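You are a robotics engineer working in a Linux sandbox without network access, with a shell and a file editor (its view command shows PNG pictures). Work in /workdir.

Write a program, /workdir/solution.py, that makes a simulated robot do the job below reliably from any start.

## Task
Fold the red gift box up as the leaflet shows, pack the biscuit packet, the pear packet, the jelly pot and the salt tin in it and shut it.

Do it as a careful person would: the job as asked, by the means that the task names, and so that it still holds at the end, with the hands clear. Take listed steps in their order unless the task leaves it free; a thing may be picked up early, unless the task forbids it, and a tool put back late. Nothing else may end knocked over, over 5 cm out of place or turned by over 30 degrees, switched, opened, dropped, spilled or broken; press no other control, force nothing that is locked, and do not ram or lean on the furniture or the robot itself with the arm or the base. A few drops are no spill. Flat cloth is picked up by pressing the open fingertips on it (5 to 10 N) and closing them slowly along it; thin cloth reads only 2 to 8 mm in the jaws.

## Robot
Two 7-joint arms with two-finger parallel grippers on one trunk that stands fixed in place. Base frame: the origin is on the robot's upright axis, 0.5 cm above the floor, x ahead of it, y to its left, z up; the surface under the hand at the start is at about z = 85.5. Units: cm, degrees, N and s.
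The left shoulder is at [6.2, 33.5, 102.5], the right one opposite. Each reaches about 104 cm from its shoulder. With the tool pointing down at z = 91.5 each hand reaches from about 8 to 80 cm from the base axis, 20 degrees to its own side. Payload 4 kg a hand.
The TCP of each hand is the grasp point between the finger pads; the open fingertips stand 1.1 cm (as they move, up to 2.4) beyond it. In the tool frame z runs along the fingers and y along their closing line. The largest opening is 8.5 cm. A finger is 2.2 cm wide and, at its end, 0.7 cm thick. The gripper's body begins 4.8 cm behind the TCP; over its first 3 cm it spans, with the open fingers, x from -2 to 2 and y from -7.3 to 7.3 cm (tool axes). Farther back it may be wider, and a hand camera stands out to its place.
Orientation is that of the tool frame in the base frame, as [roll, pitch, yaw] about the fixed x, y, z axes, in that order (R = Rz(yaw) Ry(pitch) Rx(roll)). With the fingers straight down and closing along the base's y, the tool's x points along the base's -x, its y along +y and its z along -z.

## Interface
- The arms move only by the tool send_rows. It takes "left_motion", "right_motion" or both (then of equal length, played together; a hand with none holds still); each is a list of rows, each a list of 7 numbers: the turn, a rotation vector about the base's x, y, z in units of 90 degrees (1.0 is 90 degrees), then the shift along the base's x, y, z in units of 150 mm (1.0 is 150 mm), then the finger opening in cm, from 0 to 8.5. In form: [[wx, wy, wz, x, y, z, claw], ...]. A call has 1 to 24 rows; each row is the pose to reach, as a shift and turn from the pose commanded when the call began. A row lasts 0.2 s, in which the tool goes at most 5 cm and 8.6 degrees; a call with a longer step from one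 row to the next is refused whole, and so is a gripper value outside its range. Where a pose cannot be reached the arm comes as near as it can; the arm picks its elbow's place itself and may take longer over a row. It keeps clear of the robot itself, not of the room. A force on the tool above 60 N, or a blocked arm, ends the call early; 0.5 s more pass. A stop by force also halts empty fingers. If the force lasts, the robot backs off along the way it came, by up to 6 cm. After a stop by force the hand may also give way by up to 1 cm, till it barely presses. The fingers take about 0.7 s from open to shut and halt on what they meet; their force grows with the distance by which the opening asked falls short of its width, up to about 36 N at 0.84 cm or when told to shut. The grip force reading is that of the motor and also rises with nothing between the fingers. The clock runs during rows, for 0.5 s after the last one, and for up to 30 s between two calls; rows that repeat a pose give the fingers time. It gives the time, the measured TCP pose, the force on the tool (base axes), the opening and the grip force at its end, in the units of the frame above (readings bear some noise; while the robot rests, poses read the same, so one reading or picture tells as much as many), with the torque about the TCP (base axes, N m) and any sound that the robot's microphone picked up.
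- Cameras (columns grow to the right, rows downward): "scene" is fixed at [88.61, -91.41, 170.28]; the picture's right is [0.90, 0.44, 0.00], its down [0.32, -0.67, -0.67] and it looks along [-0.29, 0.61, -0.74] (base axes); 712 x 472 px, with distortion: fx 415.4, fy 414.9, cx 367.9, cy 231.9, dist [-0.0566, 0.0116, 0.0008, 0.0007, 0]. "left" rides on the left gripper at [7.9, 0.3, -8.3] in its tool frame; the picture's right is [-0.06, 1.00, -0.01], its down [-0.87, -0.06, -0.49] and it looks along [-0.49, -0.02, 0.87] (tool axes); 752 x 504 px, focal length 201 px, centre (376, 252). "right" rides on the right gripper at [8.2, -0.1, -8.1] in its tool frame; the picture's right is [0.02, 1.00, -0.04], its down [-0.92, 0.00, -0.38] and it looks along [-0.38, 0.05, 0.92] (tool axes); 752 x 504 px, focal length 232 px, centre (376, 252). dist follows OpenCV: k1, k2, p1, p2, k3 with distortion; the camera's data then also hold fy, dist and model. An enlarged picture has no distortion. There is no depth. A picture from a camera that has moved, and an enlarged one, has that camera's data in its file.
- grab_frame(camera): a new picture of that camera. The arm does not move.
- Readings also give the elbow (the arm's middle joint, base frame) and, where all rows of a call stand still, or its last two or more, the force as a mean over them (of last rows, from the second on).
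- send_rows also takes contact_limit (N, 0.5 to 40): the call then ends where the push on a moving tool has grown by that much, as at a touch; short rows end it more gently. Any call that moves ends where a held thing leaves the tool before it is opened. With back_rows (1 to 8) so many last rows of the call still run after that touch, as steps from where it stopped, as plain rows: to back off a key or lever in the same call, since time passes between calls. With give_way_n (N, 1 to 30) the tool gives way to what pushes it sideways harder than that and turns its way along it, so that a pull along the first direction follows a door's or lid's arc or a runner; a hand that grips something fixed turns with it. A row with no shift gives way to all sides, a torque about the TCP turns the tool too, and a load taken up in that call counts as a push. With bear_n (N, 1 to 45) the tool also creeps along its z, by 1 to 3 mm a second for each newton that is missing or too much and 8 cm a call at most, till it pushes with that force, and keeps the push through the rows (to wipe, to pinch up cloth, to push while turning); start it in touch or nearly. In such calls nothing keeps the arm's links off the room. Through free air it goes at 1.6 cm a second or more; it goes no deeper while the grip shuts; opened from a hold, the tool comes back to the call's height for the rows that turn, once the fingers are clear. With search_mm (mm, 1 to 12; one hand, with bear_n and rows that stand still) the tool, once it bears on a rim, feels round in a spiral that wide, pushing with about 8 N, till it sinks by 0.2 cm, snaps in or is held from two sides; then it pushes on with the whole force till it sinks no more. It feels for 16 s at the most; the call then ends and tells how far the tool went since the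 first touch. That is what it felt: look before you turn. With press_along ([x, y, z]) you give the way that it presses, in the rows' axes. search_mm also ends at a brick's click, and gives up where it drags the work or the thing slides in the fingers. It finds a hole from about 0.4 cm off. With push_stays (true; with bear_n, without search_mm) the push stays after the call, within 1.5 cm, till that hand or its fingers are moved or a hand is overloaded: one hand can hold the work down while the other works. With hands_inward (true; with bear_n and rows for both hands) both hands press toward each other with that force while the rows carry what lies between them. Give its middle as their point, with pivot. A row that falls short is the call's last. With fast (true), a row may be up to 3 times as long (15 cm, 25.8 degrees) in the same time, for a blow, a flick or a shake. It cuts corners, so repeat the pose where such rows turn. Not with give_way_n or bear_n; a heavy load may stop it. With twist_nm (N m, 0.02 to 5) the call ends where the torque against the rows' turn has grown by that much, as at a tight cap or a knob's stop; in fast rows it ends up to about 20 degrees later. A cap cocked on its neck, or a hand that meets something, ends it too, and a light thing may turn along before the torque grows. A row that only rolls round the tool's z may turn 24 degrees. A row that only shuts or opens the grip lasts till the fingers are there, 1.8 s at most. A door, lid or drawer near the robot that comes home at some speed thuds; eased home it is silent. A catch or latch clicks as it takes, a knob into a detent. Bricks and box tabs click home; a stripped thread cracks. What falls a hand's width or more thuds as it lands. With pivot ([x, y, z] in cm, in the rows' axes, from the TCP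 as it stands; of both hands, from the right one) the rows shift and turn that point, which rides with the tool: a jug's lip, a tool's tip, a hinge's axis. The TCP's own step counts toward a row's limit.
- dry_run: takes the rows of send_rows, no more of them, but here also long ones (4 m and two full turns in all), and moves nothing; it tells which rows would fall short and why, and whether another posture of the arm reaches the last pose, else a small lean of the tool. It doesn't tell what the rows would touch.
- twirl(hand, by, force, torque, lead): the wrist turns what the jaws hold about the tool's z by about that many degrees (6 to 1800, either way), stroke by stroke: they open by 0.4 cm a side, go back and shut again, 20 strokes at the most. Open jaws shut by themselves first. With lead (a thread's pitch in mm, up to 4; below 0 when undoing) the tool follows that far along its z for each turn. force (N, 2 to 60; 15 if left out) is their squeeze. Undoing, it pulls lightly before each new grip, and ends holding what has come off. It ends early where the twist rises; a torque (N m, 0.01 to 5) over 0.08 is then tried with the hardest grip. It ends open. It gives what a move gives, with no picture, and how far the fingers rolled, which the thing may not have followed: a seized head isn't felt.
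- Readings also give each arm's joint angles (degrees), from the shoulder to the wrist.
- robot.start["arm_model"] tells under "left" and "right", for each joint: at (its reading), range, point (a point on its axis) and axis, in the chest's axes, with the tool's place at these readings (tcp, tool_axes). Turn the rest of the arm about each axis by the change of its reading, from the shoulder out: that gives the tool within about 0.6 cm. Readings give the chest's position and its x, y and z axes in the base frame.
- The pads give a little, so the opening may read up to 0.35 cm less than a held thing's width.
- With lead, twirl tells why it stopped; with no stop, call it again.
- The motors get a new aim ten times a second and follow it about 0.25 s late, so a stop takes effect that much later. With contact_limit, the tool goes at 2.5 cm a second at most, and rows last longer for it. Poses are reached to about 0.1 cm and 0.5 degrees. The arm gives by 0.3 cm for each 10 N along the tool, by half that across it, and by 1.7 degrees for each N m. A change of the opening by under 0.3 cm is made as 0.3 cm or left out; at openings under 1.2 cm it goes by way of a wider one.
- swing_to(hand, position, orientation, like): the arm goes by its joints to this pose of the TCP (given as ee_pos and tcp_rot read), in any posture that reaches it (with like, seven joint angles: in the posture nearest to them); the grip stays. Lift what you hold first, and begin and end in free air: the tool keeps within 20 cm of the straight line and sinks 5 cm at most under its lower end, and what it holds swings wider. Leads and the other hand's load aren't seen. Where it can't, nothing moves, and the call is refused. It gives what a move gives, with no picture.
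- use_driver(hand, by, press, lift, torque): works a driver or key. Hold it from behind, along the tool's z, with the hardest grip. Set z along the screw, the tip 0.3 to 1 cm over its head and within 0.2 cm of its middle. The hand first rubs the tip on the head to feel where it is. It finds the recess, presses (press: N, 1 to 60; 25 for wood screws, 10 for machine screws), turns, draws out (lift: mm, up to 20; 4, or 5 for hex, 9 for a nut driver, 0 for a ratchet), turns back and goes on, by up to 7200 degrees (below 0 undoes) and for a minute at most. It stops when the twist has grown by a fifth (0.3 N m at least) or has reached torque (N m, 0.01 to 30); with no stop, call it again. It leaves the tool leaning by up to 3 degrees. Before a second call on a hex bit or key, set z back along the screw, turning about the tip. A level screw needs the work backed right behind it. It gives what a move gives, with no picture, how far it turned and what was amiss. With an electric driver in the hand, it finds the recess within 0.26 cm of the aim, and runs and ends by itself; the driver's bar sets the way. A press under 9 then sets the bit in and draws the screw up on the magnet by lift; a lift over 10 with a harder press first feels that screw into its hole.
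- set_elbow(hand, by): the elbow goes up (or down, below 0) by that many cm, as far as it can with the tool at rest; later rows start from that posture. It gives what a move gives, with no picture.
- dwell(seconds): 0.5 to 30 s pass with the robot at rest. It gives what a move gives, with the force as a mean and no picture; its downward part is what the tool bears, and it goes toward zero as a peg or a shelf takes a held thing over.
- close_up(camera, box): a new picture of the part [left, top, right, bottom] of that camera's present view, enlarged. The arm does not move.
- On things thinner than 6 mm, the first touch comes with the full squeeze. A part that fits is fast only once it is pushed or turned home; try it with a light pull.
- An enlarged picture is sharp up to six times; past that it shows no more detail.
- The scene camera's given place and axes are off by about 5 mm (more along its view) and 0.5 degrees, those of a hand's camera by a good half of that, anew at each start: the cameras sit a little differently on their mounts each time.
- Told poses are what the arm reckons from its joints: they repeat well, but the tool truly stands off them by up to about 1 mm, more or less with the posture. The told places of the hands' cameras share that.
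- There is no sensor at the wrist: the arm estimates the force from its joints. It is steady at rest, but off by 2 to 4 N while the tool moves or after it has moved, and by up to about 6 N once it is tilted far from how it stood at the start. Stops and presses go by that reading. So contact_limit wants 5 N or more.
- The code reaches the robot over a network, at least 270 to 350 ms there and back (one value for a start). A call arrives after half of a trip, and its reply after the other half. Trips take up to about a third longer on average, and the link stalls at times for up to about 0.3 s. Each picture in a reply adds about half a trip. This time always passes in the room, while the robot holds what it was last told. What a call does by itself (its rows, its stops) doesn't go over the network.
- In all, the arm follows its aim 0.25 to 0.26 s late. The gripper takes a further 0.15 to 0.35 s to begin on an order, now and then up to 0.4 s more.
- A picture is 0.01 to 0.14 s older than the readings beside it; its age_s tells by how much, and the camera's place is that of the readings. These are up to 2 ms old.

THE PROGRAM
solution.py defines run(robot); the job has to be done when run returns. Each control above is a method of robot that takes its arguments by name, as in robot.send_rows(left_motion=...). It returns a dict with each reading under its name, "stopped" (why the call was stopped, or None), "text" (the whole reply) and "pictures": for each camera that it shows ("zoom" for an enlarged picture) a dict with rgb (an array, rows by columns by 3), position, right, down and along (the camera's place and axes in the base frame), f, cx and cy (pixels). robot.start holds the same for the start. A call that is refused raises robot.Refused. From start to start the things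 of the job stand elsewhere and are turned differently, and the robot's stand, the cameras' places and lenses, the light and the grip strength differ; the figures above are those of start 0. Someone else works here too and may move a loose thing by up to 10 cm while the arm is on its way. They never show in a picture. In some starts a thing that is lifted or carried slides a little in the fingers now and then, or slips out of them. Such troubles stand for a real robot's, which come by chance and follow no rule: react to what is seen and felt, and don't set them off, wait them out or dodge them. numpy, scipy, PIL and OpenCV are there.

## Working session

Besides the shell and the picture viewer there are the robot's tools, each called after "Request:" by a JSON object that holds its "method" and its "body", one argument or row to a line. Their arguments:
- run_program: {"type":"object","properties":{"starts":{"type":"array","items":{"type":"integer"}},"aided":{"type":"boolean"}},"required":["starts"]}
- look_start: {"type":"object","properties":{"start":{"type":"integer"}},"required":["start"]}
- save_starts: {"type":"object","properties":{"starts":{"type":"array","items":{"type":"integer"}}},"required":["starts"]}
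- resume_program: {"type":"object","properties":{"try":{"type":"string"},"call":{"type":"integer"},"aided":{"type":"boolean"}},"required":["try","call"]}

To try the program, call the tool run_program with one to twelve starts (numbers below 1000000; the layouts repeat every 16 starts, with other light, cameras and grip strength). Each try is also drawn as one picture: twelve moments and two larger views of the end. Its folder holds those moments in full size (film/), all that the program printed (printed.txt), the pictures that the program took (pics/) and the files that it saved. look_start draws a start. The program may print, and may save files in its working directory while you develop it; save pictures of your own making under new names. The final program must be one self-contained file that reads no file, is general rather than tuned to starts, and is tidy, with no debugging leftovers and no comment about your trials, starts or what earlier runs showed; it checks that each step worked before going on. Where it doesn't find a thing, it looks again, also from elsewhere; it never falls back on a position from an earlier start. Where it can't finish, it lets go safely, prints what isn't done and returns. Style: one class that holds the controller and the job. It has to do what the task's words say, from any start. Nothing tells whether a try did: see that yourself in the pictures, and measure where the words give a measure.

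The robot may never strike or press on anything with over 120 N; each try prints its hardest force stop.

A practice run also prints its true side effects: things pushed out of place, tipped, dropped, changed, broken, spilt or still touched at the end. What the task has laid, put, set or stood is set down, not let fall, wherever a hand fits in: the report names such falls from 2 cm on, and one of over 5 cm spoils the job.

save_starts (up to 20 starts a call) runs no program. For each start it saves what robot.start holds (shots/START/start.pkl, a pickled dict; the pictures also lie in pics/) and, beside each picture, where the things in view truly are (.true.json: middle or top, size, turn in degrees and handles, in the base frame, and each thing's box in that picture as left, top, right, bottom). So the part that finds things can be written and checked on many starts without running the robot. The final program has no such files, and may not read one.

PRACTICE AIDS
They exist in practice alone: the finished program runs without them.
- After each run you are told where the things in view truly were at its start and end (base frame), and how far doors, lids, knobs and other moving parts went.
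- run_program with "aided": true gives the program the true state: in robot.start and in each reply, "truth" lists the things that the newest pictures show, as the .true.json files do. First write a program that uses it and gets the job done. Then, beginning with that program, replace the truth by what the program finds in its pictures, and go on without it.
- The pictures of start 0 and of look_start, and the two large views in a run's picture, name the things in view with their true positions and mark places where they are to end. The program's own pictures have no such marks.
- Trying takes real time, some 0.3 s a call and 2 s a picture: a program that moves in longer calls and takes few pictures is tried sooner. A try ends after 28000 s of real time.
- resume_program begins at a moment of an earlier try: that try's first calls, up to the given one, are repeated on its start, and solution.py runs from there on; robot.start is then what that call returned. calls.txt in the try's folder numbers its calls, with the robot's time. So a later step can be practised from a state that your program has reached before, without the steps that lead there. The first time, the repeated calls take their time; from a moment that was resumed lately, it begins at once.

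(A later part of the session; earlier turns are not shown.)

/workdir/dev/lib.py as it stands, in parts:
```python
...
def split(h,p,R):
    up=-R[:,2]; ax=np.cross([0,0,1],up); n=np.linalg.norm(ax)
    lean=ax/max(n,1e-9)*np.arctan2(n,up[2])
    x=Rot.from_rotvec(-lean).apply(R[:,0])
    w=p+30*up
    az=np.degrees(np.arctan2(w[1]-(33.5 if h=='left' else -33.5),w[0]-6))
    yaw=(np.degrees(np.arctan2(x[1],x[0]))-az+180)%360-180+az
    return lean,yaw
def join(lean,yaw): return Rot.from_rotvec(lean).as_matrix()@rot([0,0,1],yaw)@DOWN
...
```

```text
truly, at the start (base frame, cm): red gift box middle [48.5, -30.5, 86.4], turned -67.0 degrees; biscuit packet middle [47.3, 15.3, 89.0], turned -75.0 degrees; red gift box inside top [48.9, -30.4, 86.5], turned -67.0 degrees; pear packet middle [49.0, 7.6, 88.8], turned 12.0 degrees; jelly pot middle [37.2, 15.0, 89.2], turned 94.0 degrees; salt tin middle [37.3, 3.6, 88.9], turned -84.0 degrees; red gift box left front ear middle [35.6, -22.3, 86.4], turned to -0.0 degrees (shut 90.0, open 0.0); red gift box front wall middle [40.2, -33.9, 86.4], turned to 0.0 degrees (shut 90.0, open 0.0); red gift box left outer wall middle [43.5, -18.5, 86.4], turned to 0.0 degrees (shut 90.0, open 0.0); red gift box left wall top middle [42.3, -15.6, 86.4], turned to 0.0 degrees (shut 90.0, open 0.0); serving board middle [42.5, 11.2, 87.0], turned -79.0 degrees; red gift box left inner wall middle [41.2, -12.8, 86.4], turned to 0.0 degrees (shut 90.0, open 0.0); red gift box left back ear middle [51.9, -15.5, 86.4], turned to 0.0 degrees (shut 90.0, open 0.0); red gift box back wall middle [56.9, -27.1, 86.4], turned to -0.0 degrees (shut 90.0, open 0.0); red gift box right front ear middle [45.2, -45.5, 86.4], turned to -0.0 degrees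 (shut 90.0, open 0.0); red gift box right outer wall middle [53.5, -42.5, 86.4], turned to 0.0 degrees (shut 90.0, open 0.0)
truly, at the end (base frame, cm): red gift box middle [47.7, -20.0, 86.4], turned -116.0 degrees; biscuit packet middle [50.8, -14.7, 87.9], turned -28.0 degrees; red gift box inside top [48.1, -20.2, 86.5], turned -116.0 degrees; pear packet middle [45.3, -25.9, 87.8], turned -24.0 degrees; jelly pot middle [50.2, -21.4, 88.2], turned 83.0 degrees; salt tin middle [45.7, -19.1, 87.9], turned -93.0 degrees; serving board middle [42.5, 11.2, 87.0], turned -79.0 degrees; juice glass middle [63.4, 12.4, 90.7], turned 99.0 degrees; juice glass middle [62.0, -3.9, 90.7], turned 83.0 degrees; red gift box left wall top middle [52.0, -11.1, 92.2], turned to 91.8 degrees (shut 90.0, open 0.0); red gift box left front ear middle [48.9, -9.6, 89.2], turned to 89.5 degrees (shut 90.0, open 0.0); red gift box left outer wall middle [52.1, -10.9, 89.4], turned to 89.6 degrees (shut 90.0, open 0.0); red gift box left lid wing middle [51.6, -11.7, 89.9], turned to 92.5 degrees (shut 90.0, open 0.0); red gift box left inner wall middle [51.9, -11.3, 89.4], turned to 88.2 degrees (shut 90.0, open 0.0); red gift box right wall top middle [43.5, -28.9, 92.2], turned to 92.1 degrees (shut 90.0, open 0.0); red gift box right lid wing middle [43.7, -28.2, 89.9], turned to 93.3 degrees (shut 90.0, open 0.0)
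truly, parts that move: red gift box left front ear turns from 90 (shut) to 0 (open) degrees: -0 at the start, -35.3 to 149.5 on the way, 89.5 at the end; red gift box front wall turns from 90 (shut) to 0 (open) degrees: 0 at the start, 0 to 151.7 on the way, 89.5 at the end; red gift box left outer wall turns from 90 (shut) to 0 (open) degrees: 0 at the start, 0 to 90.4 on the way, 89.6 at the end; red gift box left wall top turns from 90 (shut) to 0 (open) degrees: 0 at the start, 0 to 103.7 on the way, 91.8 at the end; red gift box left inner wall turns from 90 (shut) to 0 (open) degrees: 0 at the start, 0 to 106 on the way, 88.2 at the end; red gift box left back ear turns from 90 (shut) to 0 (open) degrees: 0 at the start, 0 to 152.5 on the way, 89.6 at the end; red gift box back wall turns from 90 (shut) to 0 (open) degrees: -0 at the start, -0 to 91.8 on the way, 90.6 at the end; red gift box right front ear turns from 90 (shut) to 0 (open) degrees: -0 at the start, -35.3 to 150 on the way, 89.5 at the end
The box is folded, packed and shut.

start 1614: the program ran to its end; ended at 940 s after 408 calls; force stops 0; side effects: none; picture: runs/073_start1614/film.png
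truly, at the start (base frame, cm): red gift box middle [54.8, -33.7, 86.7], turned -114.0 degrees; biscuit packet middle [51.1, 11.8, 89.0], turned 42.0 degrees; red gift box inside top [55.1, -33.8, 86.8], turned -114.0 degrees; pear packet middle [57.1, 8.6, 89.1], turned -123.0 degrees; jelly pot middle [53.1, -0.1, 89.5], turned -129.0 degrees; salt tin middle [45.0, 1.3, 89.2], turned -50.0 degrees; serving board middle [51.9, 4.6, 87.2], turned -20.0 degrees; red gift box front wall middle [46.6, -30.0, 86.7], turned to 0.0 degrees (shut 90.0, open 0.0); red gift box right front ear middle [41.6, -41.5, 86.7], turned to -0.0 degrees (shut 90.0, open 0.0); raclette cheese slice middle [47.9, 27.3, 87.5]; red gift box left front ear middle [51.8, -18.6, 86.7], turned to -0.0 degrees (shut 90.0, open 0.0); cheese plate middle [51.6, 27.0, 87.1], turned 85.0 degrees; red gift box right outer wall middle [49.5, -45.5, 86.7], turned to 0.0 degrees (shut 90.0, open 0.0); raclette cheese slice middle [55.4, 26.6, 87.5]; red gift box right wall top middle [48.2, -48.4, 86.7], turned to 0.0 degrees (shut 90.0, open 0.0); red gift box right inner wall middle [47.0, -51.2, 86.7], turned to 0.0 degrees (shut 90.0, open 0.0)
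truly, at the end (base frame, cm): red gift box middle [56.2, -22.5, 86.7], turned -134.0 degrees; biscuit packet middle [60.9, -18.1, 88.1], turned -45.0 degrees; red gift box inside top [56.5, -22.8, 86.8], turned -134.0 degrees; pear packet middle [52.0, -27.3, 88.1], turned -44.0 degrees; jelly pot middle [58.2, -24.5, 88.5], turned -128.0 degrees; salt tin middle [54.3, -20.7, 88.2], turned -46.0 degrees; juice glass middle [73.2, 3.9, 91.0], turned 93.0 degrees; juice glass middle [71.8, -7.8, 91.0], turned 87.0 degrees; red gift box left wall top middle [63.1, -15.4, 92.5], turned to 90.7 degrees (shut 90.0, open 0.0); red gift box left front ear middle [60.6, -13.0, 89.5], turned to 89.5 degrees (shut 90.0, open 0.0); red gift box left outer wall middle [63.3, -15.2, 89.7], turned to 89.6 degrees (shut 90.0, open 0.0); red gift box left lid wing middle [62.6, -15.8, 90.2], turned to 91.8 degrees (shut 90.0, open 0.0); red gift box left inner wall middle [62.9, -15.6, 89.7], turned to 89.3 degrees (shut 90.0, open 0.0); orange half middle [84.0, 0.1, 89.7], turned 85.0 degrees; red gift box right wall top middle [49.4, -29.6, 92.6], turned to 89.1 degrees (shut 90.0, open 0.0); serving board middle [51.9, 4.6, 87.2], turned -20.0 degrees
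truly, parts that move: red gift box front wall turns from 90 (shut) to 0 (open) degrees: 0 at the start, 0 to 151 on the way, 89.5 at the end; red gift box right front ear turns from 90 (shut) to 0 (open) degrees: -0 at the start, -31.3 to 150.5 on the way, 89.5 at the end; red gift box left front ear turns from 90 (shut) to 0 (open) degrees: -0 at the start, -31.3 to 156.8 on the way, 89.5 at the end; red gift box right outer wall turns from 90 (shut) to 0 (open) degrees: 0 at the start, 0 to 90.4 on the way, 89.6 at the end; red gift box right wall top turns from 90 (shut) to 0 (open) degrees: 0 at the start, 0 to 103.6 on the way, 89.1 at the end; red gift box right inner wall turns from 90 (shut) to 0 (open) degrees: 0 at the start, 0 to 104.8 on the way, 91.1 at the end; fondue warmer heat dial turns from 0 (shut) to 90 (open) degrees: 0 at the start, 0 to 0 on the way, 0 at the end; red gift box left outer wall turns from 90 (shut) to 0 (open) degrees: 0 at the start, -0.2 to 90.5 on the way, 89.6 at the end
The box is folded, packed and shut.

start 1615: the program ran to its end; ended at 1016 s after 450 calls; force stops 0; side effects: none; picture: runs/073_start1615/film.png
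truly, at the start (base frame, cm): red gift box middle [57.9, -8.7, 86.6], turned -84.0 degrees; biscuit packet middle [63.3, 31.3, 89.0], turned -157.0 degrees; red gift box inside top [58.3, -8.7, 86.7], turned -84.0 degrees; pear packet middle [60.6, 23.4, 88.9], turned 138.0 degrees; jelly pot middle [51.2, 27.3, 89.4], turned 54.0 degrees; salt tin middle [53.5, 35.8, 89.1], turned -86.0 degrees; red gift box front wall middle [49.0, -9.6, 86.6], turned to 0.0 degrees (shut 90.0, open 0.0); raclette cheese slice middle [47.5, 49.4, 87.3]; red gift box left front ear middle [47.8, 2.9, 86.6], turned to -0.0 degrees (shut 90.0, open 0.0); cheese plate middle [51.3, 49.8, 86.9], turned 95.0 degrees; raclette cheese slice middle [55.1, 50.1, 87.3]; red gift box right front ear middle [50.3, -22.1, 86.6], turned to -0.0 degrees (shut 90.0, open 0.0); serving board middle [57.1, 28.9, 87.1], turned -103.0 degrees; red gift box left outer wall middle [56.6, 4.2, 86.6], turned to 0.0 degrees (shut 90.0, open 0.0); red gift box left wall top middle [56.3, 7.4, 86.6], turned to 0.0 degrees (shut 90.0, open 0.0); red gift box right outer wall middle [59.2, -21.6, 86.6], turned to 0.0 degrees (shut 90.0, open 0.0)
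truly, at the end (base frame, cm): red gift box middle [54.9, -3.2, 86.6], turned -115.0 degrees; biscuit packet middle [57.9, 2.2, 88.0], turned 154.0 degrees; red gift box inside top [55.3, -3.4, 86.7], turned -115.0 degrees; pear packet middle [52.8, -9.3, 87.9], turned 157.0 degrees; jelly pot middle [57.5, -4.7, 88.3], turned 55.0 degrees; salt tin middle [52.8, -2.5, 88.0], turned -89.0 degrees; serving board middle [57.1, 28.9, 87.1], turned -103.0 degrees; red gift box left wall top middle [59.0, 5.7, 92.4], turned to 91.9 degrees (shut 90.0, open 0.0); red gift box left front ear middle [55.9, 7.1, 89.3], turned to 89.5 degrees (shut 90.0, open 0.0); red gift box right wall top middle [50.8, -12.2, 92.4], turned to 91.1 degrees (shut 90.0, open 0.0); red gift box left outer wall middle [59.1, 6.0, 89.5], turned to 89.6 degrees (shut 90.0, open 0.0); red gift box left lid wing middle [58.7, 5.1, 90.0], turned to 92.9 degrees (shut 90.0, open 0.0); red gift box left inner wall middle [58.9, 5.5, 89.5], turned to 88.0 degrees (shut 90.0, open 0.0); red gift box right lid wing middle [51.1, -11.5, 90.0], turned to 92.8 degrees (shut 90.0, open 0.0); juice glass middle [76.4, 29.0, 91.1], turned 95.0 degrees; red gift box right outer wall middle [50.8, -12.4, 89.5], turned to 89.6 degrees (shut 90.0, open 0.0)
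truly, parts that move: red gift box front wall turns from 90 (shut) to 0 (open) degrees: 0 at the start, 0 to 150.3 on the way, 89.5 at the end; red gift box left front ear turns from 90 (shut) to 0 (open) degrees: -0 at the start, -28 to 149.8 on the way, 89.5 at the end; red gift box right front ear turns from 90 (shut) to 0 (open) degrees: -0 at the start, -28 to 151.5 on the way, 89.5 at the end; red gift box left outer wall turns from 90 (shut) to 0 (open) degrees: 0 at the start, -0.1 to 90.4 on the way, 89.6 at the end; red gift box left wall top turns from 90 (shut) to 0 (open) degrees: 0 at the start, 0 to 103.6 on the way, 91.9 at the end; red gift box right outer wall turns from 90 (shut) to 0 (open) degrees: 0 at the start, 0 to 90.4 on the way, 89.6 at the end; red gift box left inner wall turns from 90 (shut) to 0 (open) degrees: 0 at the start, 0 to 105.4 on the way, 88 at the end; red gift box back wall turns from 90 (shut) to 0 (open) degrees: -0 at the start, -0 to 91.8 on the way, 90.5 at the end
The box is folded, packed and shut.
```

```bash
cd /workdir && md5sum solution.py && ls runs | tail -15 && ls runs/073_start1600
```

```text
3bcf8a3f906e740551094db030b91473  solution.py
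072_start220
072_start221
072_start223
073_start1600
073_start1601
073_start1602
073_start1603
073_start1604
073_start1605
073_start1607
073_start1609
073_start1610
073_start1611
073_start1614
073_start1615
calls.txt
film
film.png
pics
printed.txt
solution.py
```

```bash
cd /workdir && for d in runs/073_start*; do echo "== $d: $(cat $d/printed.txt | head -5)"; done; ls runs/073_start1600/film; python3 -c "
from PIL import Image
print(Image.open('runs/073_start1600/film.png').size)
import glob
for f in sorted(glob.glob('runs/073_start1600/film/*')): print(f, Image.open(f).size)
"
```

```text
== runs/073_start1600: The box is folded, packed and shut.
== runs/073_start1601: The box is folded, packed and shut.
== runs/073_start1602: The box is folded, packed and shut.
== runs/073_start1603: The box is folded, packed and shut.
== runs/073_start1604: The box is folded, packed and shut.
== runs/073_start1605: The box is folded, packed and shut.
== runs/073_start1607: The box is folded, packed and shut.
== runs/073_start1609: The box is folded, packed and shut.
== runs/073_start1610: The box is folded, packed and shut.
== runs/073_start1611: The box is folded, packed and shut.
== runs/073_start1614: The box is folded, packed and shut.
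== runs/073_start1615: The box is folded, packed and shut.
00_0s.png
01_30s.png
02_69s.png
03_104s.png
04_160s.png
05_211s.png
06_302s.png
07_383s.png
08_532s.png
09_667s.png
10_875s.png
11_934s.png
(1280, 1000)
runs/073_start1600/film/00_0s.png (640, 400)
runs/073_start1600/film/01_30s.png (640, 400)
runs/073_start1600/film/02_69s.png (640, 400)
runs/073_start1600/film/03_104s.png (640, 400)
runs/073_start1600/film/04_160s.png (640, 400)
runs/073_start1600/film/05_211s.png (640, 400)
runs/073_start1600/film/06_302s.png (640, 400)
runs/073_start1600/film/07_383s.png (640, 400)
runs/073_start1600/film/08_532s.png (640, 400)
runs/073_start1600/film/09_667s.png (640, 400)
runs/073_start1600/film/10_875s.png (640, 400)
runs/073_start1600/film/11_934s.png (640, 400)
```

View /workdir/runs/073_start1607/film.png

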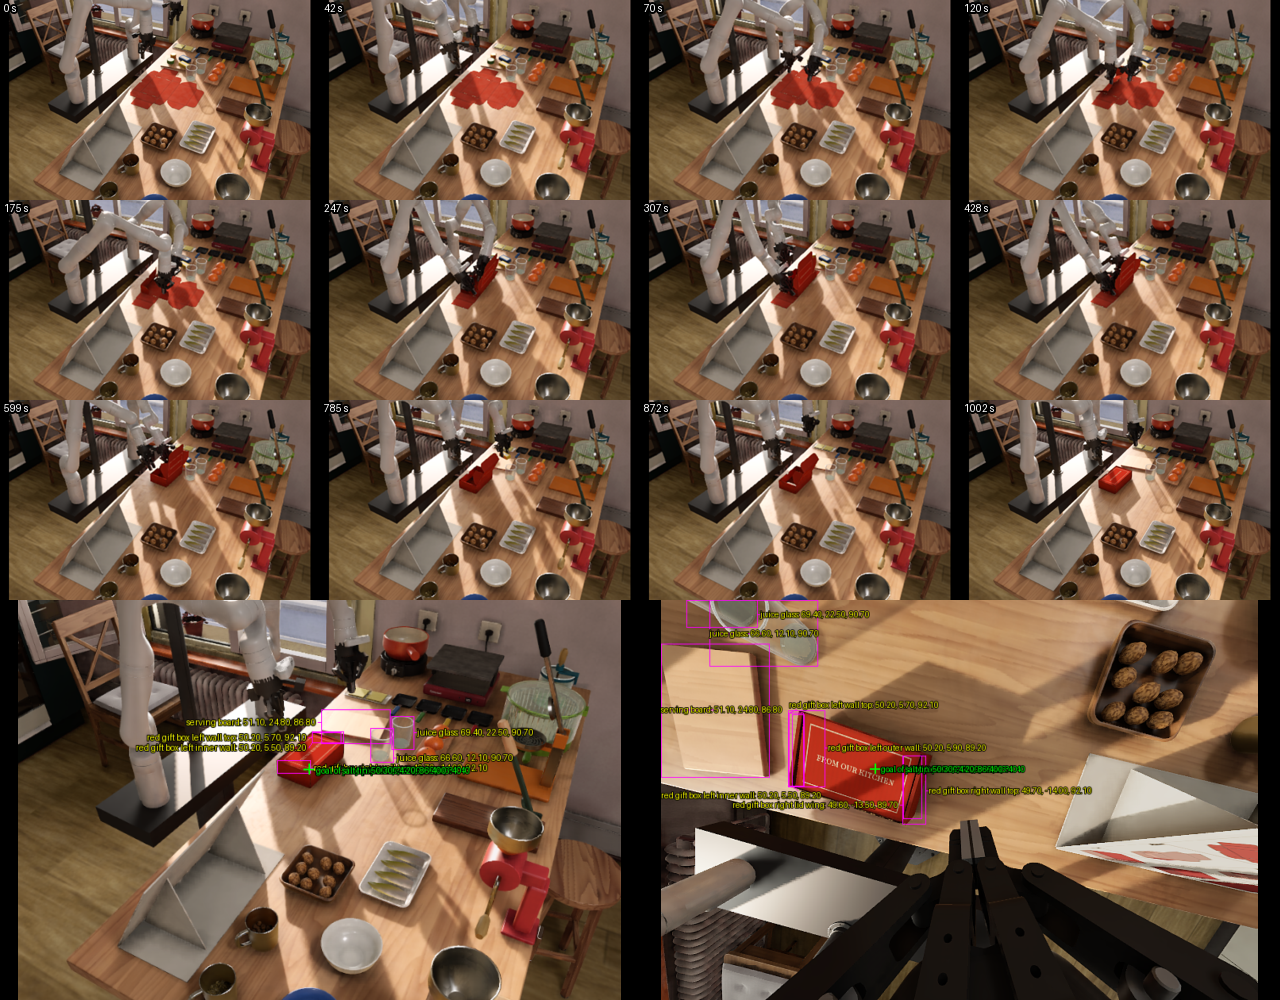

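```bash
cd /workdir && cat > dev/ends.py <<'E'
import sys,glob
from PIL import Image, ImageDraw
run=sys.argv[1]
ds=sorted(glob.glob(f'runs/{run}_start*'))
W,H=480,300
im=Image.new('RGB',(W*3,H*((len(ds)+2)//3)))
for i,d in enumerate(ds):
    f=Image.open(d+'/film.png').convert('RGB').crop((640,600,1280,1000)).resize((W,H),Image.LANCZOS)
    ImageDraw.Draw(f).text((4,4),d.split('_')[-1],fill=(255,255,255))
    im.paste(f,((i%3)*W,(i//3)*H))
im.save(f'/tmp/ends_{run}.png')
E
python3 dev/ends.py 073; head -5 runs/073_start1600/calls.txt; ls runs/073_start1600/pics | tail -8; ls runs/073_start1600/pics | wc -l
```

```text
1 8.1 s swing_to
2 16.5 s swing_to
3 18.7 s send_rows
4 19.0 s grab_frame
5 22.7 s send_rows
465_left.json
465_left.png
466_right.json
466_right.png
467_left.json
467_left.png
468_right.json
468_right.png
220
```

View /tmp/ends_073.png

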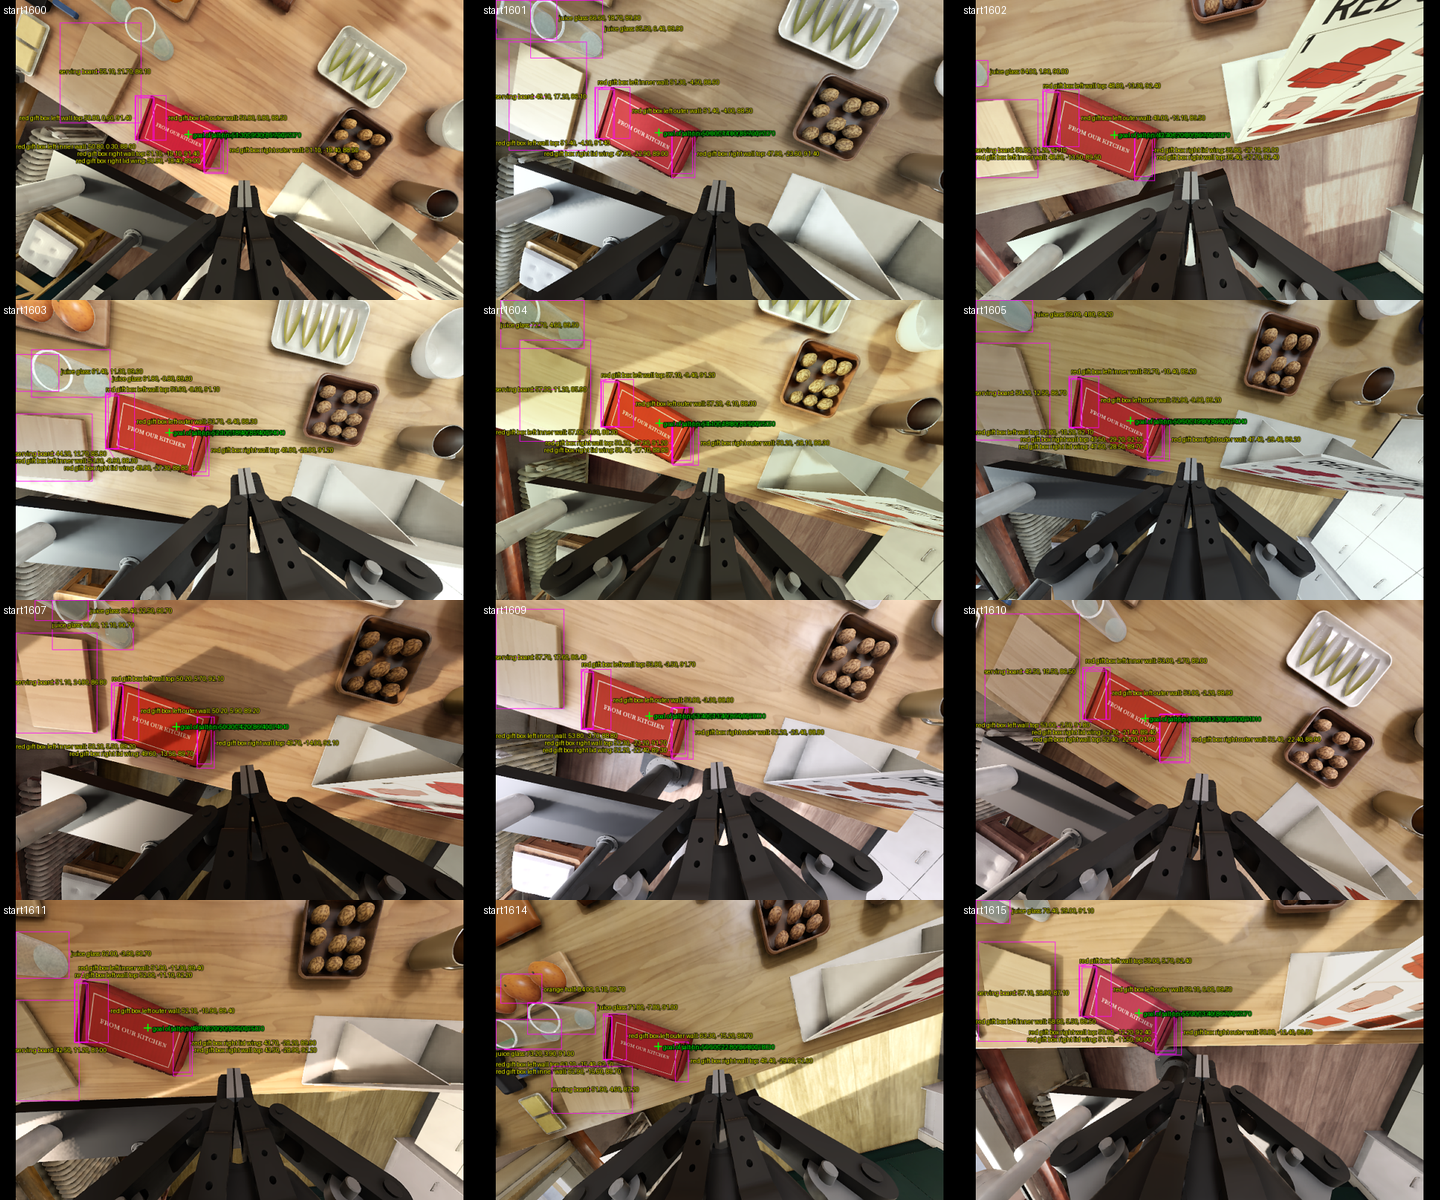

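```bash
cd /workdir && python3 - <<'E'
import glob,difflib
def seq(d):
    L=[l.split() for l in open(d+'/calls.txt')]
    return [' '.join(l[3:]) for l in L],[float(l[1]) for l in L]
ref,tr=seq('runs/073_start1600')
from collections import Counter
print(Counter(ref))
for d in sorted(glob.glob('runs/073_start*')):
    s,t=seq(d)
    print(d[-4:],len(s),dict(Counter(s)), t[-1])
    print('    close_ups at',[int(t[i]) for i,x in enumerate(s) if x.startswith('close_up')])
E
grep -n "def \|^class " solution.py | sed -n 1,140p | awk '{printf "%s  ", $0} END {print ""}' | sed 's/ \+/ /g' | cut -c1-6000
```

```text
Counter({'send_rows': 286, 'grab_frame': 79, 'close_up': 28, 'dwell': 17, 'set_elbow': 6, 'swing_to': 2})
1600 418 {'swing_to': 2, 'send_rows': 286, 'grab_frame': 79, 'dwell': 17, 'set_elbow': 6, 'close_up': 28} 934.0
    close_ups at [634, 637, 640, 644, 663, 666, 671, 674, 678, 699, 707, 710, 717, 720, 724, 745, 766, 769, 774, 776, 780, 800, 806, 809, 813, 816, 820, 840]
1601 430 {'swing_to': 2, 'send_rows': 289, 'grab_frame': 84, 'dwell': 16, 'set_elbow': 4, 'close_up': 35} 972.5
    close_ups at [629, 633, 637, 641, 645, 649, 652, 656, 677, 680, 686, 689, 693, 715, 721, 724, 728, 731, 736, 757, 778, 782, 786, 791, 795, 799, 802, 806, 828, 835, 838, 842, 845, 849, 870]
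1602 410 {'swing_to': 2, 'send_rows': 282, 'grab_frame': 77, 'set_elbow': 5, 'dwell': 16, 'close_up': 28} 955.3
    close_ups at [636, 639, 645, 649, 670, 673, 678, 681, 685, 707, 714, 718, 723, 727, 731, 752, 773, 776, 780, 783, 788, 811, 818, 822, 826, 829, 833, 856]
1603 407 {'swing_to': 2, 'send_rows': 281, 'grab_frame': 77, 'dwell': 16, 'set_elbow': 3, 'close_up': 28} 962.0
    close_ups at [637, 641, 645, 649, 669, 673, 682, 685, 690, 713, 720, 724, 729, 732, 736, 759, 783, 787, 792, 795, 800, 821, 828, 831, 836, 839, 843, 863]
1604 443 {'swing_to': 2, 'send_rows': 304, 'grab_frame': 84, 'dwell': 18, 'set_elbow': 4, 'close_up': 31} 1022.5
    close_ups at [669, 673, 694, 697, 704, 707, 712, 733, 739, 742, 749, 752, 756, 767, 770, 784, 787, 792, 815, 837, 840, 848, 851, 855, 878, 885, 888, 895, 898, 902, 922]
1605 409 {'swing_to': 3, 'send_rows': 282, 'grab_frame': 77, 'set_elbow': 3, 'dwell': 16, 'close_up': 28} 935.1
    close_ups at [616, 619, 626, 629, 656, 659, 665, 668, 672, 692, 699, 703, 709, 712, 716, 737, 758, 762, 766, 769, 773, 793, 800, 804, 808, 810, 815, 836]
1607 438 {'swing_to': 2, 'send_rows': 300, 'grab_frame': 83, 'dwell': 18, 'set_elbow': 5, 'close_up': 30} 1001.2
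    close_ups at [682, 686, 690, 694, 698, 702, 722, 726, 730, 733, 738, 759, 765, 768, 772, 775, 780, 801, 824, 827, 832, 835, 840, 862, 869, 872, 876, 880, 884, 905]
1609 411 {'swing_to': 2, 'send_rows': 283, 'grab_frame': 77, 'dwell': 16, 'set_elbow': 7, 'close_up': 26} 966.7
    close_ups at [648, 652, 672, 676, 680, 683, 688, 710, 716, 720, 728, 732, 736, 758, 780, 784, 788, 791, 796, 819, 826, 830, 834, 837, 842, 865]
1610 422 {'swing_to': 2, 'send_rows': 289, 'grab_frame': 80, 'dwell': 16, 'set_elbow': 4, 'close_up': 31} 969.2
    close_ups at [630, 634, 638, 641, 661, 665, 671, 678, 681, 689, 692, 696, 719, 726, 730, 734, 737, 742, 763, 788, 791, 797, 800, 805, 827, 833, 836, 841, 844, 848, 870]
1611 423 {'swing_to': 2, 'send_rows': 290, 'grab_frame': 79, 'dwell': 17, 'set_elbow': 7, 'close_up': 28} 994.9
    close_ups at [670, 673, 677, 681, 702, 706, 714, 717, 722, 743, 751, 755, 760, 763, 768, 789, 812, 815, 819, 823, 827, 850, 857, 861, 865, 868, 873, 894]
1614 408 {'swing_to': 2, 'send_rows': 281, 'grab_frame': 77, 'dwell': 16, 'set_elbow': 4, 'close_up': 28} 939.5
    close_ups at [619, 623, 627, 630, 653, 656, 663, 666, 670, 692, 698, 702, 709, 712, 717, 739, 761, 765, 770, 773, 777, 798, 805, 809, 813, 816, 820, 840]
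1615 450 {'swing_to': 2, 'send_rows': 307, 'grab_frame': 87, 'dwell': 18, 'set_elbow': 4, 'close_up': 32} 1015.8
    close_ups at [680, 684, 688, 692, 711, 715, 720, 723, 731, 735, 740, 744, 748, 769, 775, 778, 783, 786, 790, 811, 832, 836, 841, 844, 848, 871, 879, 882, 887, 890, 894, 917]
50:def mirrored(half): 54:def cut_pattern(): 83:def sin(angle): 87:def cos(angle): 91:def unit(vector): 95:def heading(angle): 99:def azimuth(vector): 103:def wrapped(angle): 107:def rotation(axis, angle): 111:def tool(yaw, lean=0.0, toward=0.0): 116:def tip_length(gap): 121:def fingertip(pose): 126:def shifted(pose, shift): 130:def backed(pose, distance): 134:def over(pose): 139:def opened(pose, gap): 143:def turned(pose, point, axis, angle): 148:def arc(pose, point, axis, angle, step=4.0): 153:def arm_line(hand, pose): 158:def stretch(hand, pose): 162:def strain(hand, pose): 168:def relaxed(hand, pose): 177:def pose_of(hand, joints, gap=0.0): 185:def posture(hand, pose): 197:def blendable(hand, pose): 208:def blend(hand, poses, step, turn): 221:def clearance(pose, points): 231:def edge_points(outline, spacing=0.5): 242:def body(kind, thing): 251:def section(kind, thing): 257:def project(camera, points): 263:def on_plane(camera, pixels, height): 269:def sample(image, pixels): 273:def redness(rgb): 280:def patches(camera, image, levels, height, largest=30): 298:def colours_at(camera, shades, points): 303:def is_body(kind, patch, camera, shades): 310:def is_label(kind, patch, camera, shades, least): 324:class GiftBoxJob: 327: def __init__(self, robot): 350: def axes(self): 353: def point(self, place, box=None): 357: def local(self, point): 360: def at(self, place, axes, gap=0.0, corner=(0.0, 0.0), box=None): 365: def measured(self, hand): 369: def joints(self, hand): 372: def gap(self,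 hand): 375: def force(self, hand): 381: def note(self, reply): 385: def resync(self, hand): 388: def rows(self, hand, path): 393: def move(self, hand, *poses, step=3.0, turn=8.0, **options): 411: def travel(self, hand, *poses): 428: def hop(self, hand, pose): 433: def grip(self, hand, gap): 439: def wait(self, seconds=CREASE_TIME): 442: def press(self, hand, force): 454: def ease(self, hand): 459: def let_go(self, hand, gap=2.5): 467: def park(self, hand): 476: def unwind(self, hand, pose): 488: def view(name, picture): 495: def snap(self, name): 498: def camera(self, view, mount=None): 505: def assemble(self, box, folds): 517: def silhouette(camera, placed, shape): 524: def overlap(self, views, box, folds): 533: def rim_points(self, camera, placed): 542: def match_edges(self, view, reach): 559: def profile(image, extra): 572: def fit(self, views, loose, cameras=()): 580: def errors(change): 603: def search(self, views): 617: def look(self, hands, *doubtful): 622: def locate(self, views, doubtful): 627: def attempt(best, box, folds): 646: def spot_blank(self, views): 664: def feel_table(self): 672: def measure_blank(self): 689: def survey(self): 707: def require(condition, trouble): 713: def pin(self, place, yaw, force): 715: def pose(): 728: def draw_blank(self, way): 736: def pry(self, hinge, outward, length, preload): 743: def at(radius, height): 765: def crease(self, hand, way_in, way_out, limit=16): 775: def fold_until(self, cameras, panel, least, action): 786: def raise_front(self): 787: def at(u, v, z): 796: def raise_right_back_ear(self): 797: def at(v, z): 803: def sweep_ear(self, hand, end): 811: def at(angle, lift=0.0): 835: def raise_back(self): 837: def grasp(angle, lean): 841: def roomy(ahead, lean): 872: def turn_back(self, angle, step=4.0): 875: def advance(self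, shift): 884: def back_stands(self): 891: def release_ear(self, *doubtful): 897: def square_front(self, hand): 899: def at(u, z): 907: def push_wing_back(self): 917: def tipped(self, holder, pose, share=1.0): 922: def raise_side(self, hand): 926: def at(radius, angle): 952: def slacken_back(self): 960: def roll_side(self, hand): 964: def at(v, z, lean, gap=wide, pitch=None): 982: def seat_tabs(self, hand): 997: def wall_grip(self, hand, box=None): 1000: def hold_wall(self, hand): 1011: def slide(self, holder, needs, dislike): 1015: def cost(box): 1032: def toward_leaflet(self, box): 1037: def fold_side(self, hand): 1049: def fold_walls(self): 1076: def wing_pose(self, hand, u, v, z, gap=4.6, box=None): 1081: def fold_wing(self, hand): 1083: def at(*place): 1095: def tuck_grip(self, lid, tuck, radius, gap=0.0, box=None): 1100: def fold_tuck(self): 1121: def crease_lid(self): 1125: def needs(box): 1142: def read_labels(self, view, height): 1156: def labels_round(self, view, spot, reach): 1165: def triangulate(self, kind, eyes, labels): 1174: def match_body(self, name, views): 1184: def placed(state): 1187: def misfit(state): 1201: def sight_things(self, spot, turn): 1224: def find_thing(self, name): 1238: def obstacles(self, but): 1245: def best_grasp(self, name): 1260: def squeeze(self, name): 1265: def holding(self): 1268: def glance(self, name): 1278: def unmoved(self, name, tolerance): 1281: def hover(self, pose, height=7.0): 
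```

```bash
cd /workdir && sed -n 1200,1515p solution.py
```

```text
    def sight_things(self, spot, turn):
        """Look down on a spot from two places, and note the things near it that both pictures agree on.

        No two share a place. The tin goes first, as its lid on bright wood may pass for the pot's label.
        """
        views, labels, fixed = [], [], {}
        near_box = np.linalg.norm(spot[:2] - self.box[:2]) < 26
        spot, yaw = np.r_[spot[:2], self.table + 4], azimuth(spot - SHOULDER["left"]) + turn
        for s in (-1, 1):
            place = spot + (23 if near_box else 15) * UP - 7 * heading(yaw) + 5 * s * heading(yaw + 90)
            self.hop("left", relaxed("left", (place, tool(yaw, 8, yaw + 180), 0.0)))
            views.append(self.snap("left"))
            labels.append(self.labels_round(views[-1], spot, 10))
        eyes = [self.camera(view)[0] for view in views]
        for name, kind in reversed(KINDS.items()):
            seen = [self.triangulate(kind, eyes, pair) for pair in itertools.product(labels[0][name], labels[1][name])]
            for thing in seen + (self.match_body(name, views) if name in self.fallen else []):
                if (thing and np.linalg.norm((thing.top - spot)[:2]) < 20
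                        and all(np.linalg.norm(thing.top - other.top) > 2 for other in fixed.values())):
                    fixed.setdefault(name, thing)
        self.things.update(fixed)
        return fixed

    def find_thing(self, name):
        """Look where the thing was last seen, round the box, by the other things and all over, till it is right below."""
        spots = sorted(self.glimpses, key=lambda spot: np.linalg.norm(spot - np.median(self.glimpses, axis=0)))
        by_box = [self.point([-2, v, 0]) for v in (16, 0)]
        if name in self.things:
            spots = [self.things[name].top, *by_box, self.things[name].top, self.things[name].top] + spots
        spots += by_box + [np.array([x, y, 0.0]) for y in (10, 30, 50) for x in (42, 60)]
        for spot, turn in zip(spots, itertools.cycle((0, 0, 0, 35, -35))):
            if name in self.sight_things(spot, turn):
                top = self.things[name].top
                if np.linalg.norm((top - spot)[:2]) < 7 or any(name in self.sight_things(top, way) for way in (0, 35)):
                    return
        self.require(False, f"the {name} isn't to be seen")

    def obstacles(self, but):
        """Points on the edges of the box and of the other things."""
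        points = [self.edges[name][0] @ turn.T + shift for name, (turn, shift) in self.assemble(self.box, self.folds).items()]
        return np.vstack(points + [body(KINDS[name], thing) for name, thing in self.things.items() if name != but])

    # Packing

    def best_grasp(self, name):
        """The open pose round the thing that leaves the most room to its neighbours."""
        kind, thing, others, choices = KINDS[name], self.things[name], self.obstacles(name), []
        width, height = section(kind, thing)
        turns = range(0, 360, 10 if width == thing.length else 180)
        offsets = [0] if kind.slim == 1 else np.arange(-2, 1.6, 0.5)
        for turn, offset, spare in itertools.product(turns, offsets, (2.0, 1.2, 0.7)):
            yaw = thing.yaw + turn
            axes = tool(yaw, kind.lean, yaw + 180)
            tip = thing.top + (offset + 0.7 * sin(kind.lean)) * heading(yaw) + (0.7 + PAD * sin(kind.lean) - height) * UP
            pose = tip - tip_length(width) * axes[:, 2], axes, width + spare
            merit = 5 * min(clearance(pose, others), spare / 2) - strain("left", pose)
            choices.append((merit - 0.5 * abs(offset) - abs(wrapped(yaw - self.box[2])) / 120, pose))
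        return max(choices, key=lambda choice: choice[0])[1]

    def squeeze(self, name):
        """Hold the thing gently, in one step: jaws that are sent barely under its width don't hold steady."""
        self.grip("left", section(KINDS[name], self.things[name])[0] - KINDS[name].bite)
        return self.holding()

    def holding(self):
        return self.reply["left_gripper_force"] > 3

    def glance(self, name):
        """Look at the thing from where the hand is and note its place. Gives how far it has gone, or None if unseen."""
        known, view = self.things[name], self.snap("left")
        sightings = self.match_body(name, [view]) if known.roll else self.labels_round(view, known.top, 6)[name]
        for reach, seen in itertools.product((2, 15), sightings):
            if np.linalg.norm(seen.top - known.top) < reach and abs(seen.length / known.length - 1) < 0.1:
                self.things[name] = seen._replace(length=known.length)
                swing = 0 if KINDS[name].slim == 1 else known.length / 2 * abs(sin(seen.yaw - known.yaw))
                return max(np.linalg.norm(seen.top - known.top), swing)

    def unmoved(self, name, tolerance):
        return (self.glance(name) or 0) < tolerance

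    def hover(self, pose, height=7.0):
        """Higher up and, over the box, far enough to the front to pass the tuck flap."""
        u, v, _ = self.local(fingertip(pose))
        return shifted(pose, self.axes @ [(abs(v) < 10) * np.clip(0.6 - u, -4, 0), 0, height])

    def pick(self, name, wary):
        """Take the thing, checking on the way down that it is still there. If `wary`, it has to show from close by."""
        self.hop("left", self.hover(self.best_grasp(name)))
        gone = self.glance(name)
        if wary if gone is None else gone > 1:
            return False
        pose = self.best_grasp(name)
        self.travel("left", self.hover(pose), shifted(pose, 3.5 * UP))
        if (self.unmoved(name, 0.5) and self.move("left", pose, step=0.4, contact_limit=6)
                and self.unmoved(name, 0.6) and self.squeeze(name)):
            self.held = name
            return True
        self.grip("left", pose[2])
        self.move("left", shifted(pose, 3.5 * UP), self.hover(pose))
        if name in self.fallen and clearance(pose, self.obstacles(name)) < 0.8:
            self.drag_clear(name)
        return False

    def drag_clear(self, name):
        """With a fingertip on its top, draw a thing away from what leaves the hand no room beside it."""
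        top, others = self.things[name].top, self.obstacles(name)
        away = heading(azimuth(min(top - others, key=np.linalg.norm)))
        pose = max((self.at(self.local(top), tool(yaw, 20, yaw + 180), corner=(-PAD, 0)) for yaw in (0, 40, -40, 80, -80)),
                   key=lambda pose: min(1.5, clearance(pose, others)) - strain("left", pose))
        self.travel("left", self.hover(pose), shifted(pose, UP))
        if not self.move("left", shifted(pose, -UP), step=0.2, contact_limit=5):
            self.move("left", shifted(self.aim["left"], 3.5 * away), step=0.3, bear_n=5, press_along=[0, 0, -1])
            self.resync("left")
        self.move("left", self.hover(self.aim["left"]))

    def carry(self, *poses):
        """Move the held thing; False if it has slipped out."""
        for pose in poses:
            for _ in range(3):
                arrived = self.move("left", opened(pose, self.aim["left"][2]), step=1.8)
                if not self.holding():
                    self.fallen.add(self.held)
                    self.held = None
                    return False
                if arrived:
                    break
            self.require(arrived, f"the way of the {self.held} is blocked")
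        return True

    def set_down(self, pose):
        """Lower the held thing to the pose, or till it touches, and open just clear of it."""
        self.move("left", opened(pose, self.aim["left"][2]), step=0.3, contact_limit=6)
        self.held = None
        self.grip("left", self.gap("left") + 0.6)

    def put(self, name):
        """Carry the thing into the box and set it down; False if it slips out or is then seen elsewhere."""
        kind, thing, grasp = KINDS[name], self.things[name], self.aim["left"]
        if kind.side:
            u, v = 0.4, kind.side * (6.2 - kind.slim * thing.length / 2)
        else:
            u, v = self.lane_end - thing.length / 2, self.lane()[0]
        level = turned(grasp, thing.top, UP, self.box[2] - azimuth(grasp[1][:, 0]))
        height = CARD + section(kind, thing)[1]

        def at(*place):
            return opened(shifted(level, self.point(place) + height * UP - thing.top), self.aim["left"][2])

        entry, outside = min(u, 0.4), np.clip(self.local(thing.top)[1], v, 19)
        if not self.carry(self.hover(grasp, at(0, 0, 8)[0][2] - grasp[0][2]), at(-3, outside, 8), at(-2.5, v, 8)):
            return False
        self.look("right")
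        if not self.carry(at(entry, v, 7.5), at(u, v, 3)):
            return False
        self.set_down(at(u, v, 0))
        self.move("left", at(u, v, 3), at(entry, v, 8), step=1.5)
        place = self.point([u, v, height])
        self.things[name] = thing._replace(top=place, yaw=self.box[2])
        if self.glance(name) is None:
            self.move("left", at(-2.5, v, 12))
            self.glance(name)
        return np.linalg.norm(self.things[name].top - place) < 1.5

    def lane(self):
        """The middle (v) and width of the room between the packets once they lie at the sides."""
        left, right = (kind.side * (8.2 - kind.slim * self.things[name].length) for name, kind in KINDS.items() if kind.side)
        return (left + right) / 2, left - right

    def spread_packets(self):
        """Open the fingers between the packets to shove them to the sides, where the hand doesn't fit."""
        v, width = self.lane()

        def at(u, v, z, gap=0.0):
            return self.at([u, v, z], tool(0, 15, 180), gap)

        self.travel("left", at(0.6, v, 9))
        self.look("right")
        self.move("left", at(0.6, v, 4))
        if self.move("left", at(0.6, v, 1.1), step=0.4, contact_limit=6):
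            self.move("left", *[at(0.6, v, 1.1, gap) for gap in np.linspace(0, width - 2 * FINGER, 8) for _ in range(2)])
            self.grip("left", 3)
        self.move("left", at(0.6, v, 9, 3))

    def make_room(self):
        """Slide the box away from the things, to where both hands reach it for packing and shutting."""
        def needs(box):
            return [("left", self.at([u, v, z], tool(0, lean, 180), box=box))
                    for u, v, lean in ((0.4, 4, 20), (0.4, -4.3, 20), (-2.2, 0, 10)) for z in (1, 9)] + [
                    ("right", self.at([14, 0, 24], tool(0, 20, -120), box=box)),
                    ("right", self.at([8.5, 0, 12], tool(0, 20, -90), box=box))]

        def crowding(box):
            spans = [np.linalg.norm((thing.top - self.point([u, 10, 0], box))[:2])
                     for thing in self.things.values() for u in (-6, 2, 10)]
            return max(0, 16 - min(spans)) ** 2 + 0.3 * self.toward_leaflet(box) ** 0.5

        for name in KINDS:
            if name not in self.things:
                self.find_thing(name)
        self.slide("right", needs, crowding)
        self.let_go("right")
        self.park("right")
        self.look("right")

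    def pack(self, name):
        for attempt in range(8):
            self.find_thing(name)
            if self.pick(name, wary=attempt < 2) and self.put(name):
                break
            self.move("left", shifted(self.aim["left"], 6 * UP))
        else:
            self.require(False, f"the {name} doesn't come to lie in the box")
        if KINDS[name].side < 0:
            self.spread_packets()
        elif not KINDS[name].side:
            self.lane_end = self.local(self.things[name].top)[0] - self.things[name].length / 2 - 0.35
        self.travel("left", *[self.at([-3, v, 10], tool(0, 15, 180), 3) for v in (self.local(self.aim["left"][0])[1], 19)])

    # Shutting the lid

    def lid_place(self, lid, radius=LID, tuck=0.0, tuck_radius=0.0, off=0.1):
        """A place on the outer face of the lid or its flap; the lid's angle counts from upright."""
        return LID_HINGE + rotation(-V, lid) @ [0, 0, radius] + rotation(-V, lid + tuck) @ [off, 0, tuck_radius]

    def lower_lid(self):
        """Push the lid over from behind, so that it comes to rest half shut."""
        def at(place):
            return relaxed("right", self.at(place, tool(0, 20, -120), corner=(-PAD, 0)))

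        self.travel("right", at([-2, -10, 24]), at([14, 0, 24]))
        self.move("right", at([14, 0, 14.5]))
        self.move("right", *[at(self.lid_place(a, 10)) for a in range(-22, 84, 15)], step=0.5, contact_limit=10)
        self.wait()
        self.move("right", *[at(self.lid_place(a, 10)) for a in (65, 50, 35, 20)], at([6, 0, 19]), step=1.0)
        self.folds["lid"] = 51.0

    def lid_tool(self):
        """The left tool's axes for work on the lid, in the box frame."""
        return self.axes.T @ relaxed("left", self.at([-3, 0, 16], tool(0, 20, 120)))[1]

    def tuck_in(self, deeper):
        """One right finger backs the box while a left one curls the flap in behind the front wall."""
        def at(lid, tuck, radius=3.0, off=0.1 - deeper):
            return self.at(self.lid_place(lid, LID, tuck, radius, off), self.lid_tool(), corner=(PAD, 0))

        stops = [self.at([u, 0, z], tool(0, 20, -90)) for u, z in ((8.7, 14), (8.7, 3), (7.5, 3))]
        self.travel("right", stops[0])
        self.move("right", *stops, step=1.5)
        self.travel("left", at(50, 62, off=5))
        self.move("left", *[at(*angles) for angles in ((50, 62), (54, 70), (58, 80), (59, 95), (60, 109), (66, 109),
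                                                       (71, 109), (72, 100), (72, 90))], step=0.5)
        self.move("left", at(72, 90, 3, 1.5), at(72, 90, -6, 1.5), step=1.5)
        self.move("right", *stops[1::-1], step=2.0)
        self.folds.update(lid=76.0, tuck=95.0)

    def press_lid(self):
        def at(lid):
            return self.at(self.lid_place(lid, 11), self.lid_tool(), corner=(-PAD, 0))

        self.travel("left", at(50))
        self.move("left", *[at(a) for a in (70, 78, 84, 88, 90, 92)], step=0.5, contact_limit=14)
        home = self.measured("left")[0][2] < at(88)[0][2]
        self.wait()
        self.move("left", at(50), step=1.5)
        if home:
            self.folds.update(lid=92.0, tuck=88.0)
        return home

    def lid_angle(self):
        self.park("right")
        self.park("left")
        self.look("left right", "lid")
        return self.folds["lid"]

    def shut(self):
        self.lid_angle()
        for deeper in (0, 0.3, 0.6, 0.3):
            if self.folds["lid"] < 40:
                self.lower_lid()
                if self.lid_angle() < 40:
                    continue
            self.tuck_in(deeper)
            if self.lid_angle() > 64 and self.press_lid() and self.lid_angle() > 83:
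                self.look("left right", "left wing", "right wing")
                return self.require(min(self.folds["left wing"], self.folds["right wing"]) > 30, "a wing of the lid sticks out")
        self.require(False, "the lid doesn't stay shut")

    # The job

    def give_up(self):
        """Set down what is held and take both hands off."""
        with contextlib.suppress(self.robot.Refused):
            if self.held:
                self.set_down(shifted(self.aim["left"], (self.table - fingertip(self.aim["left"])[2]) * UP))
            for hand in SIDE:
                self.let_go(hand, max(2.5, self.aim[hand][2]))

    def run(self):
        steps = {"find the box": self.survey, "fold its walls": self.fold_walls, "crease its lid": self.crease_lid,
                 "make room for packing": self.make_room,
                 **{f"pack the {name}": functools.partial(self.pack, name) for name in KINDS},
                 "shut the box": self.shut}
        try:
            for what, step in steps.items():
                step()
                self.done.append(what)
        except (RuntimeError, self.robot.Refused) as trouble:
            self.give_up()
            print(f"Stopped: {trouble}. Not done: {', '.join(what for what in steps if what not in self.done)}.")
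        else:
            print("The box is folded, packed and shut.")


def run(robot):
    GiftBoxJob(robot).run()
```

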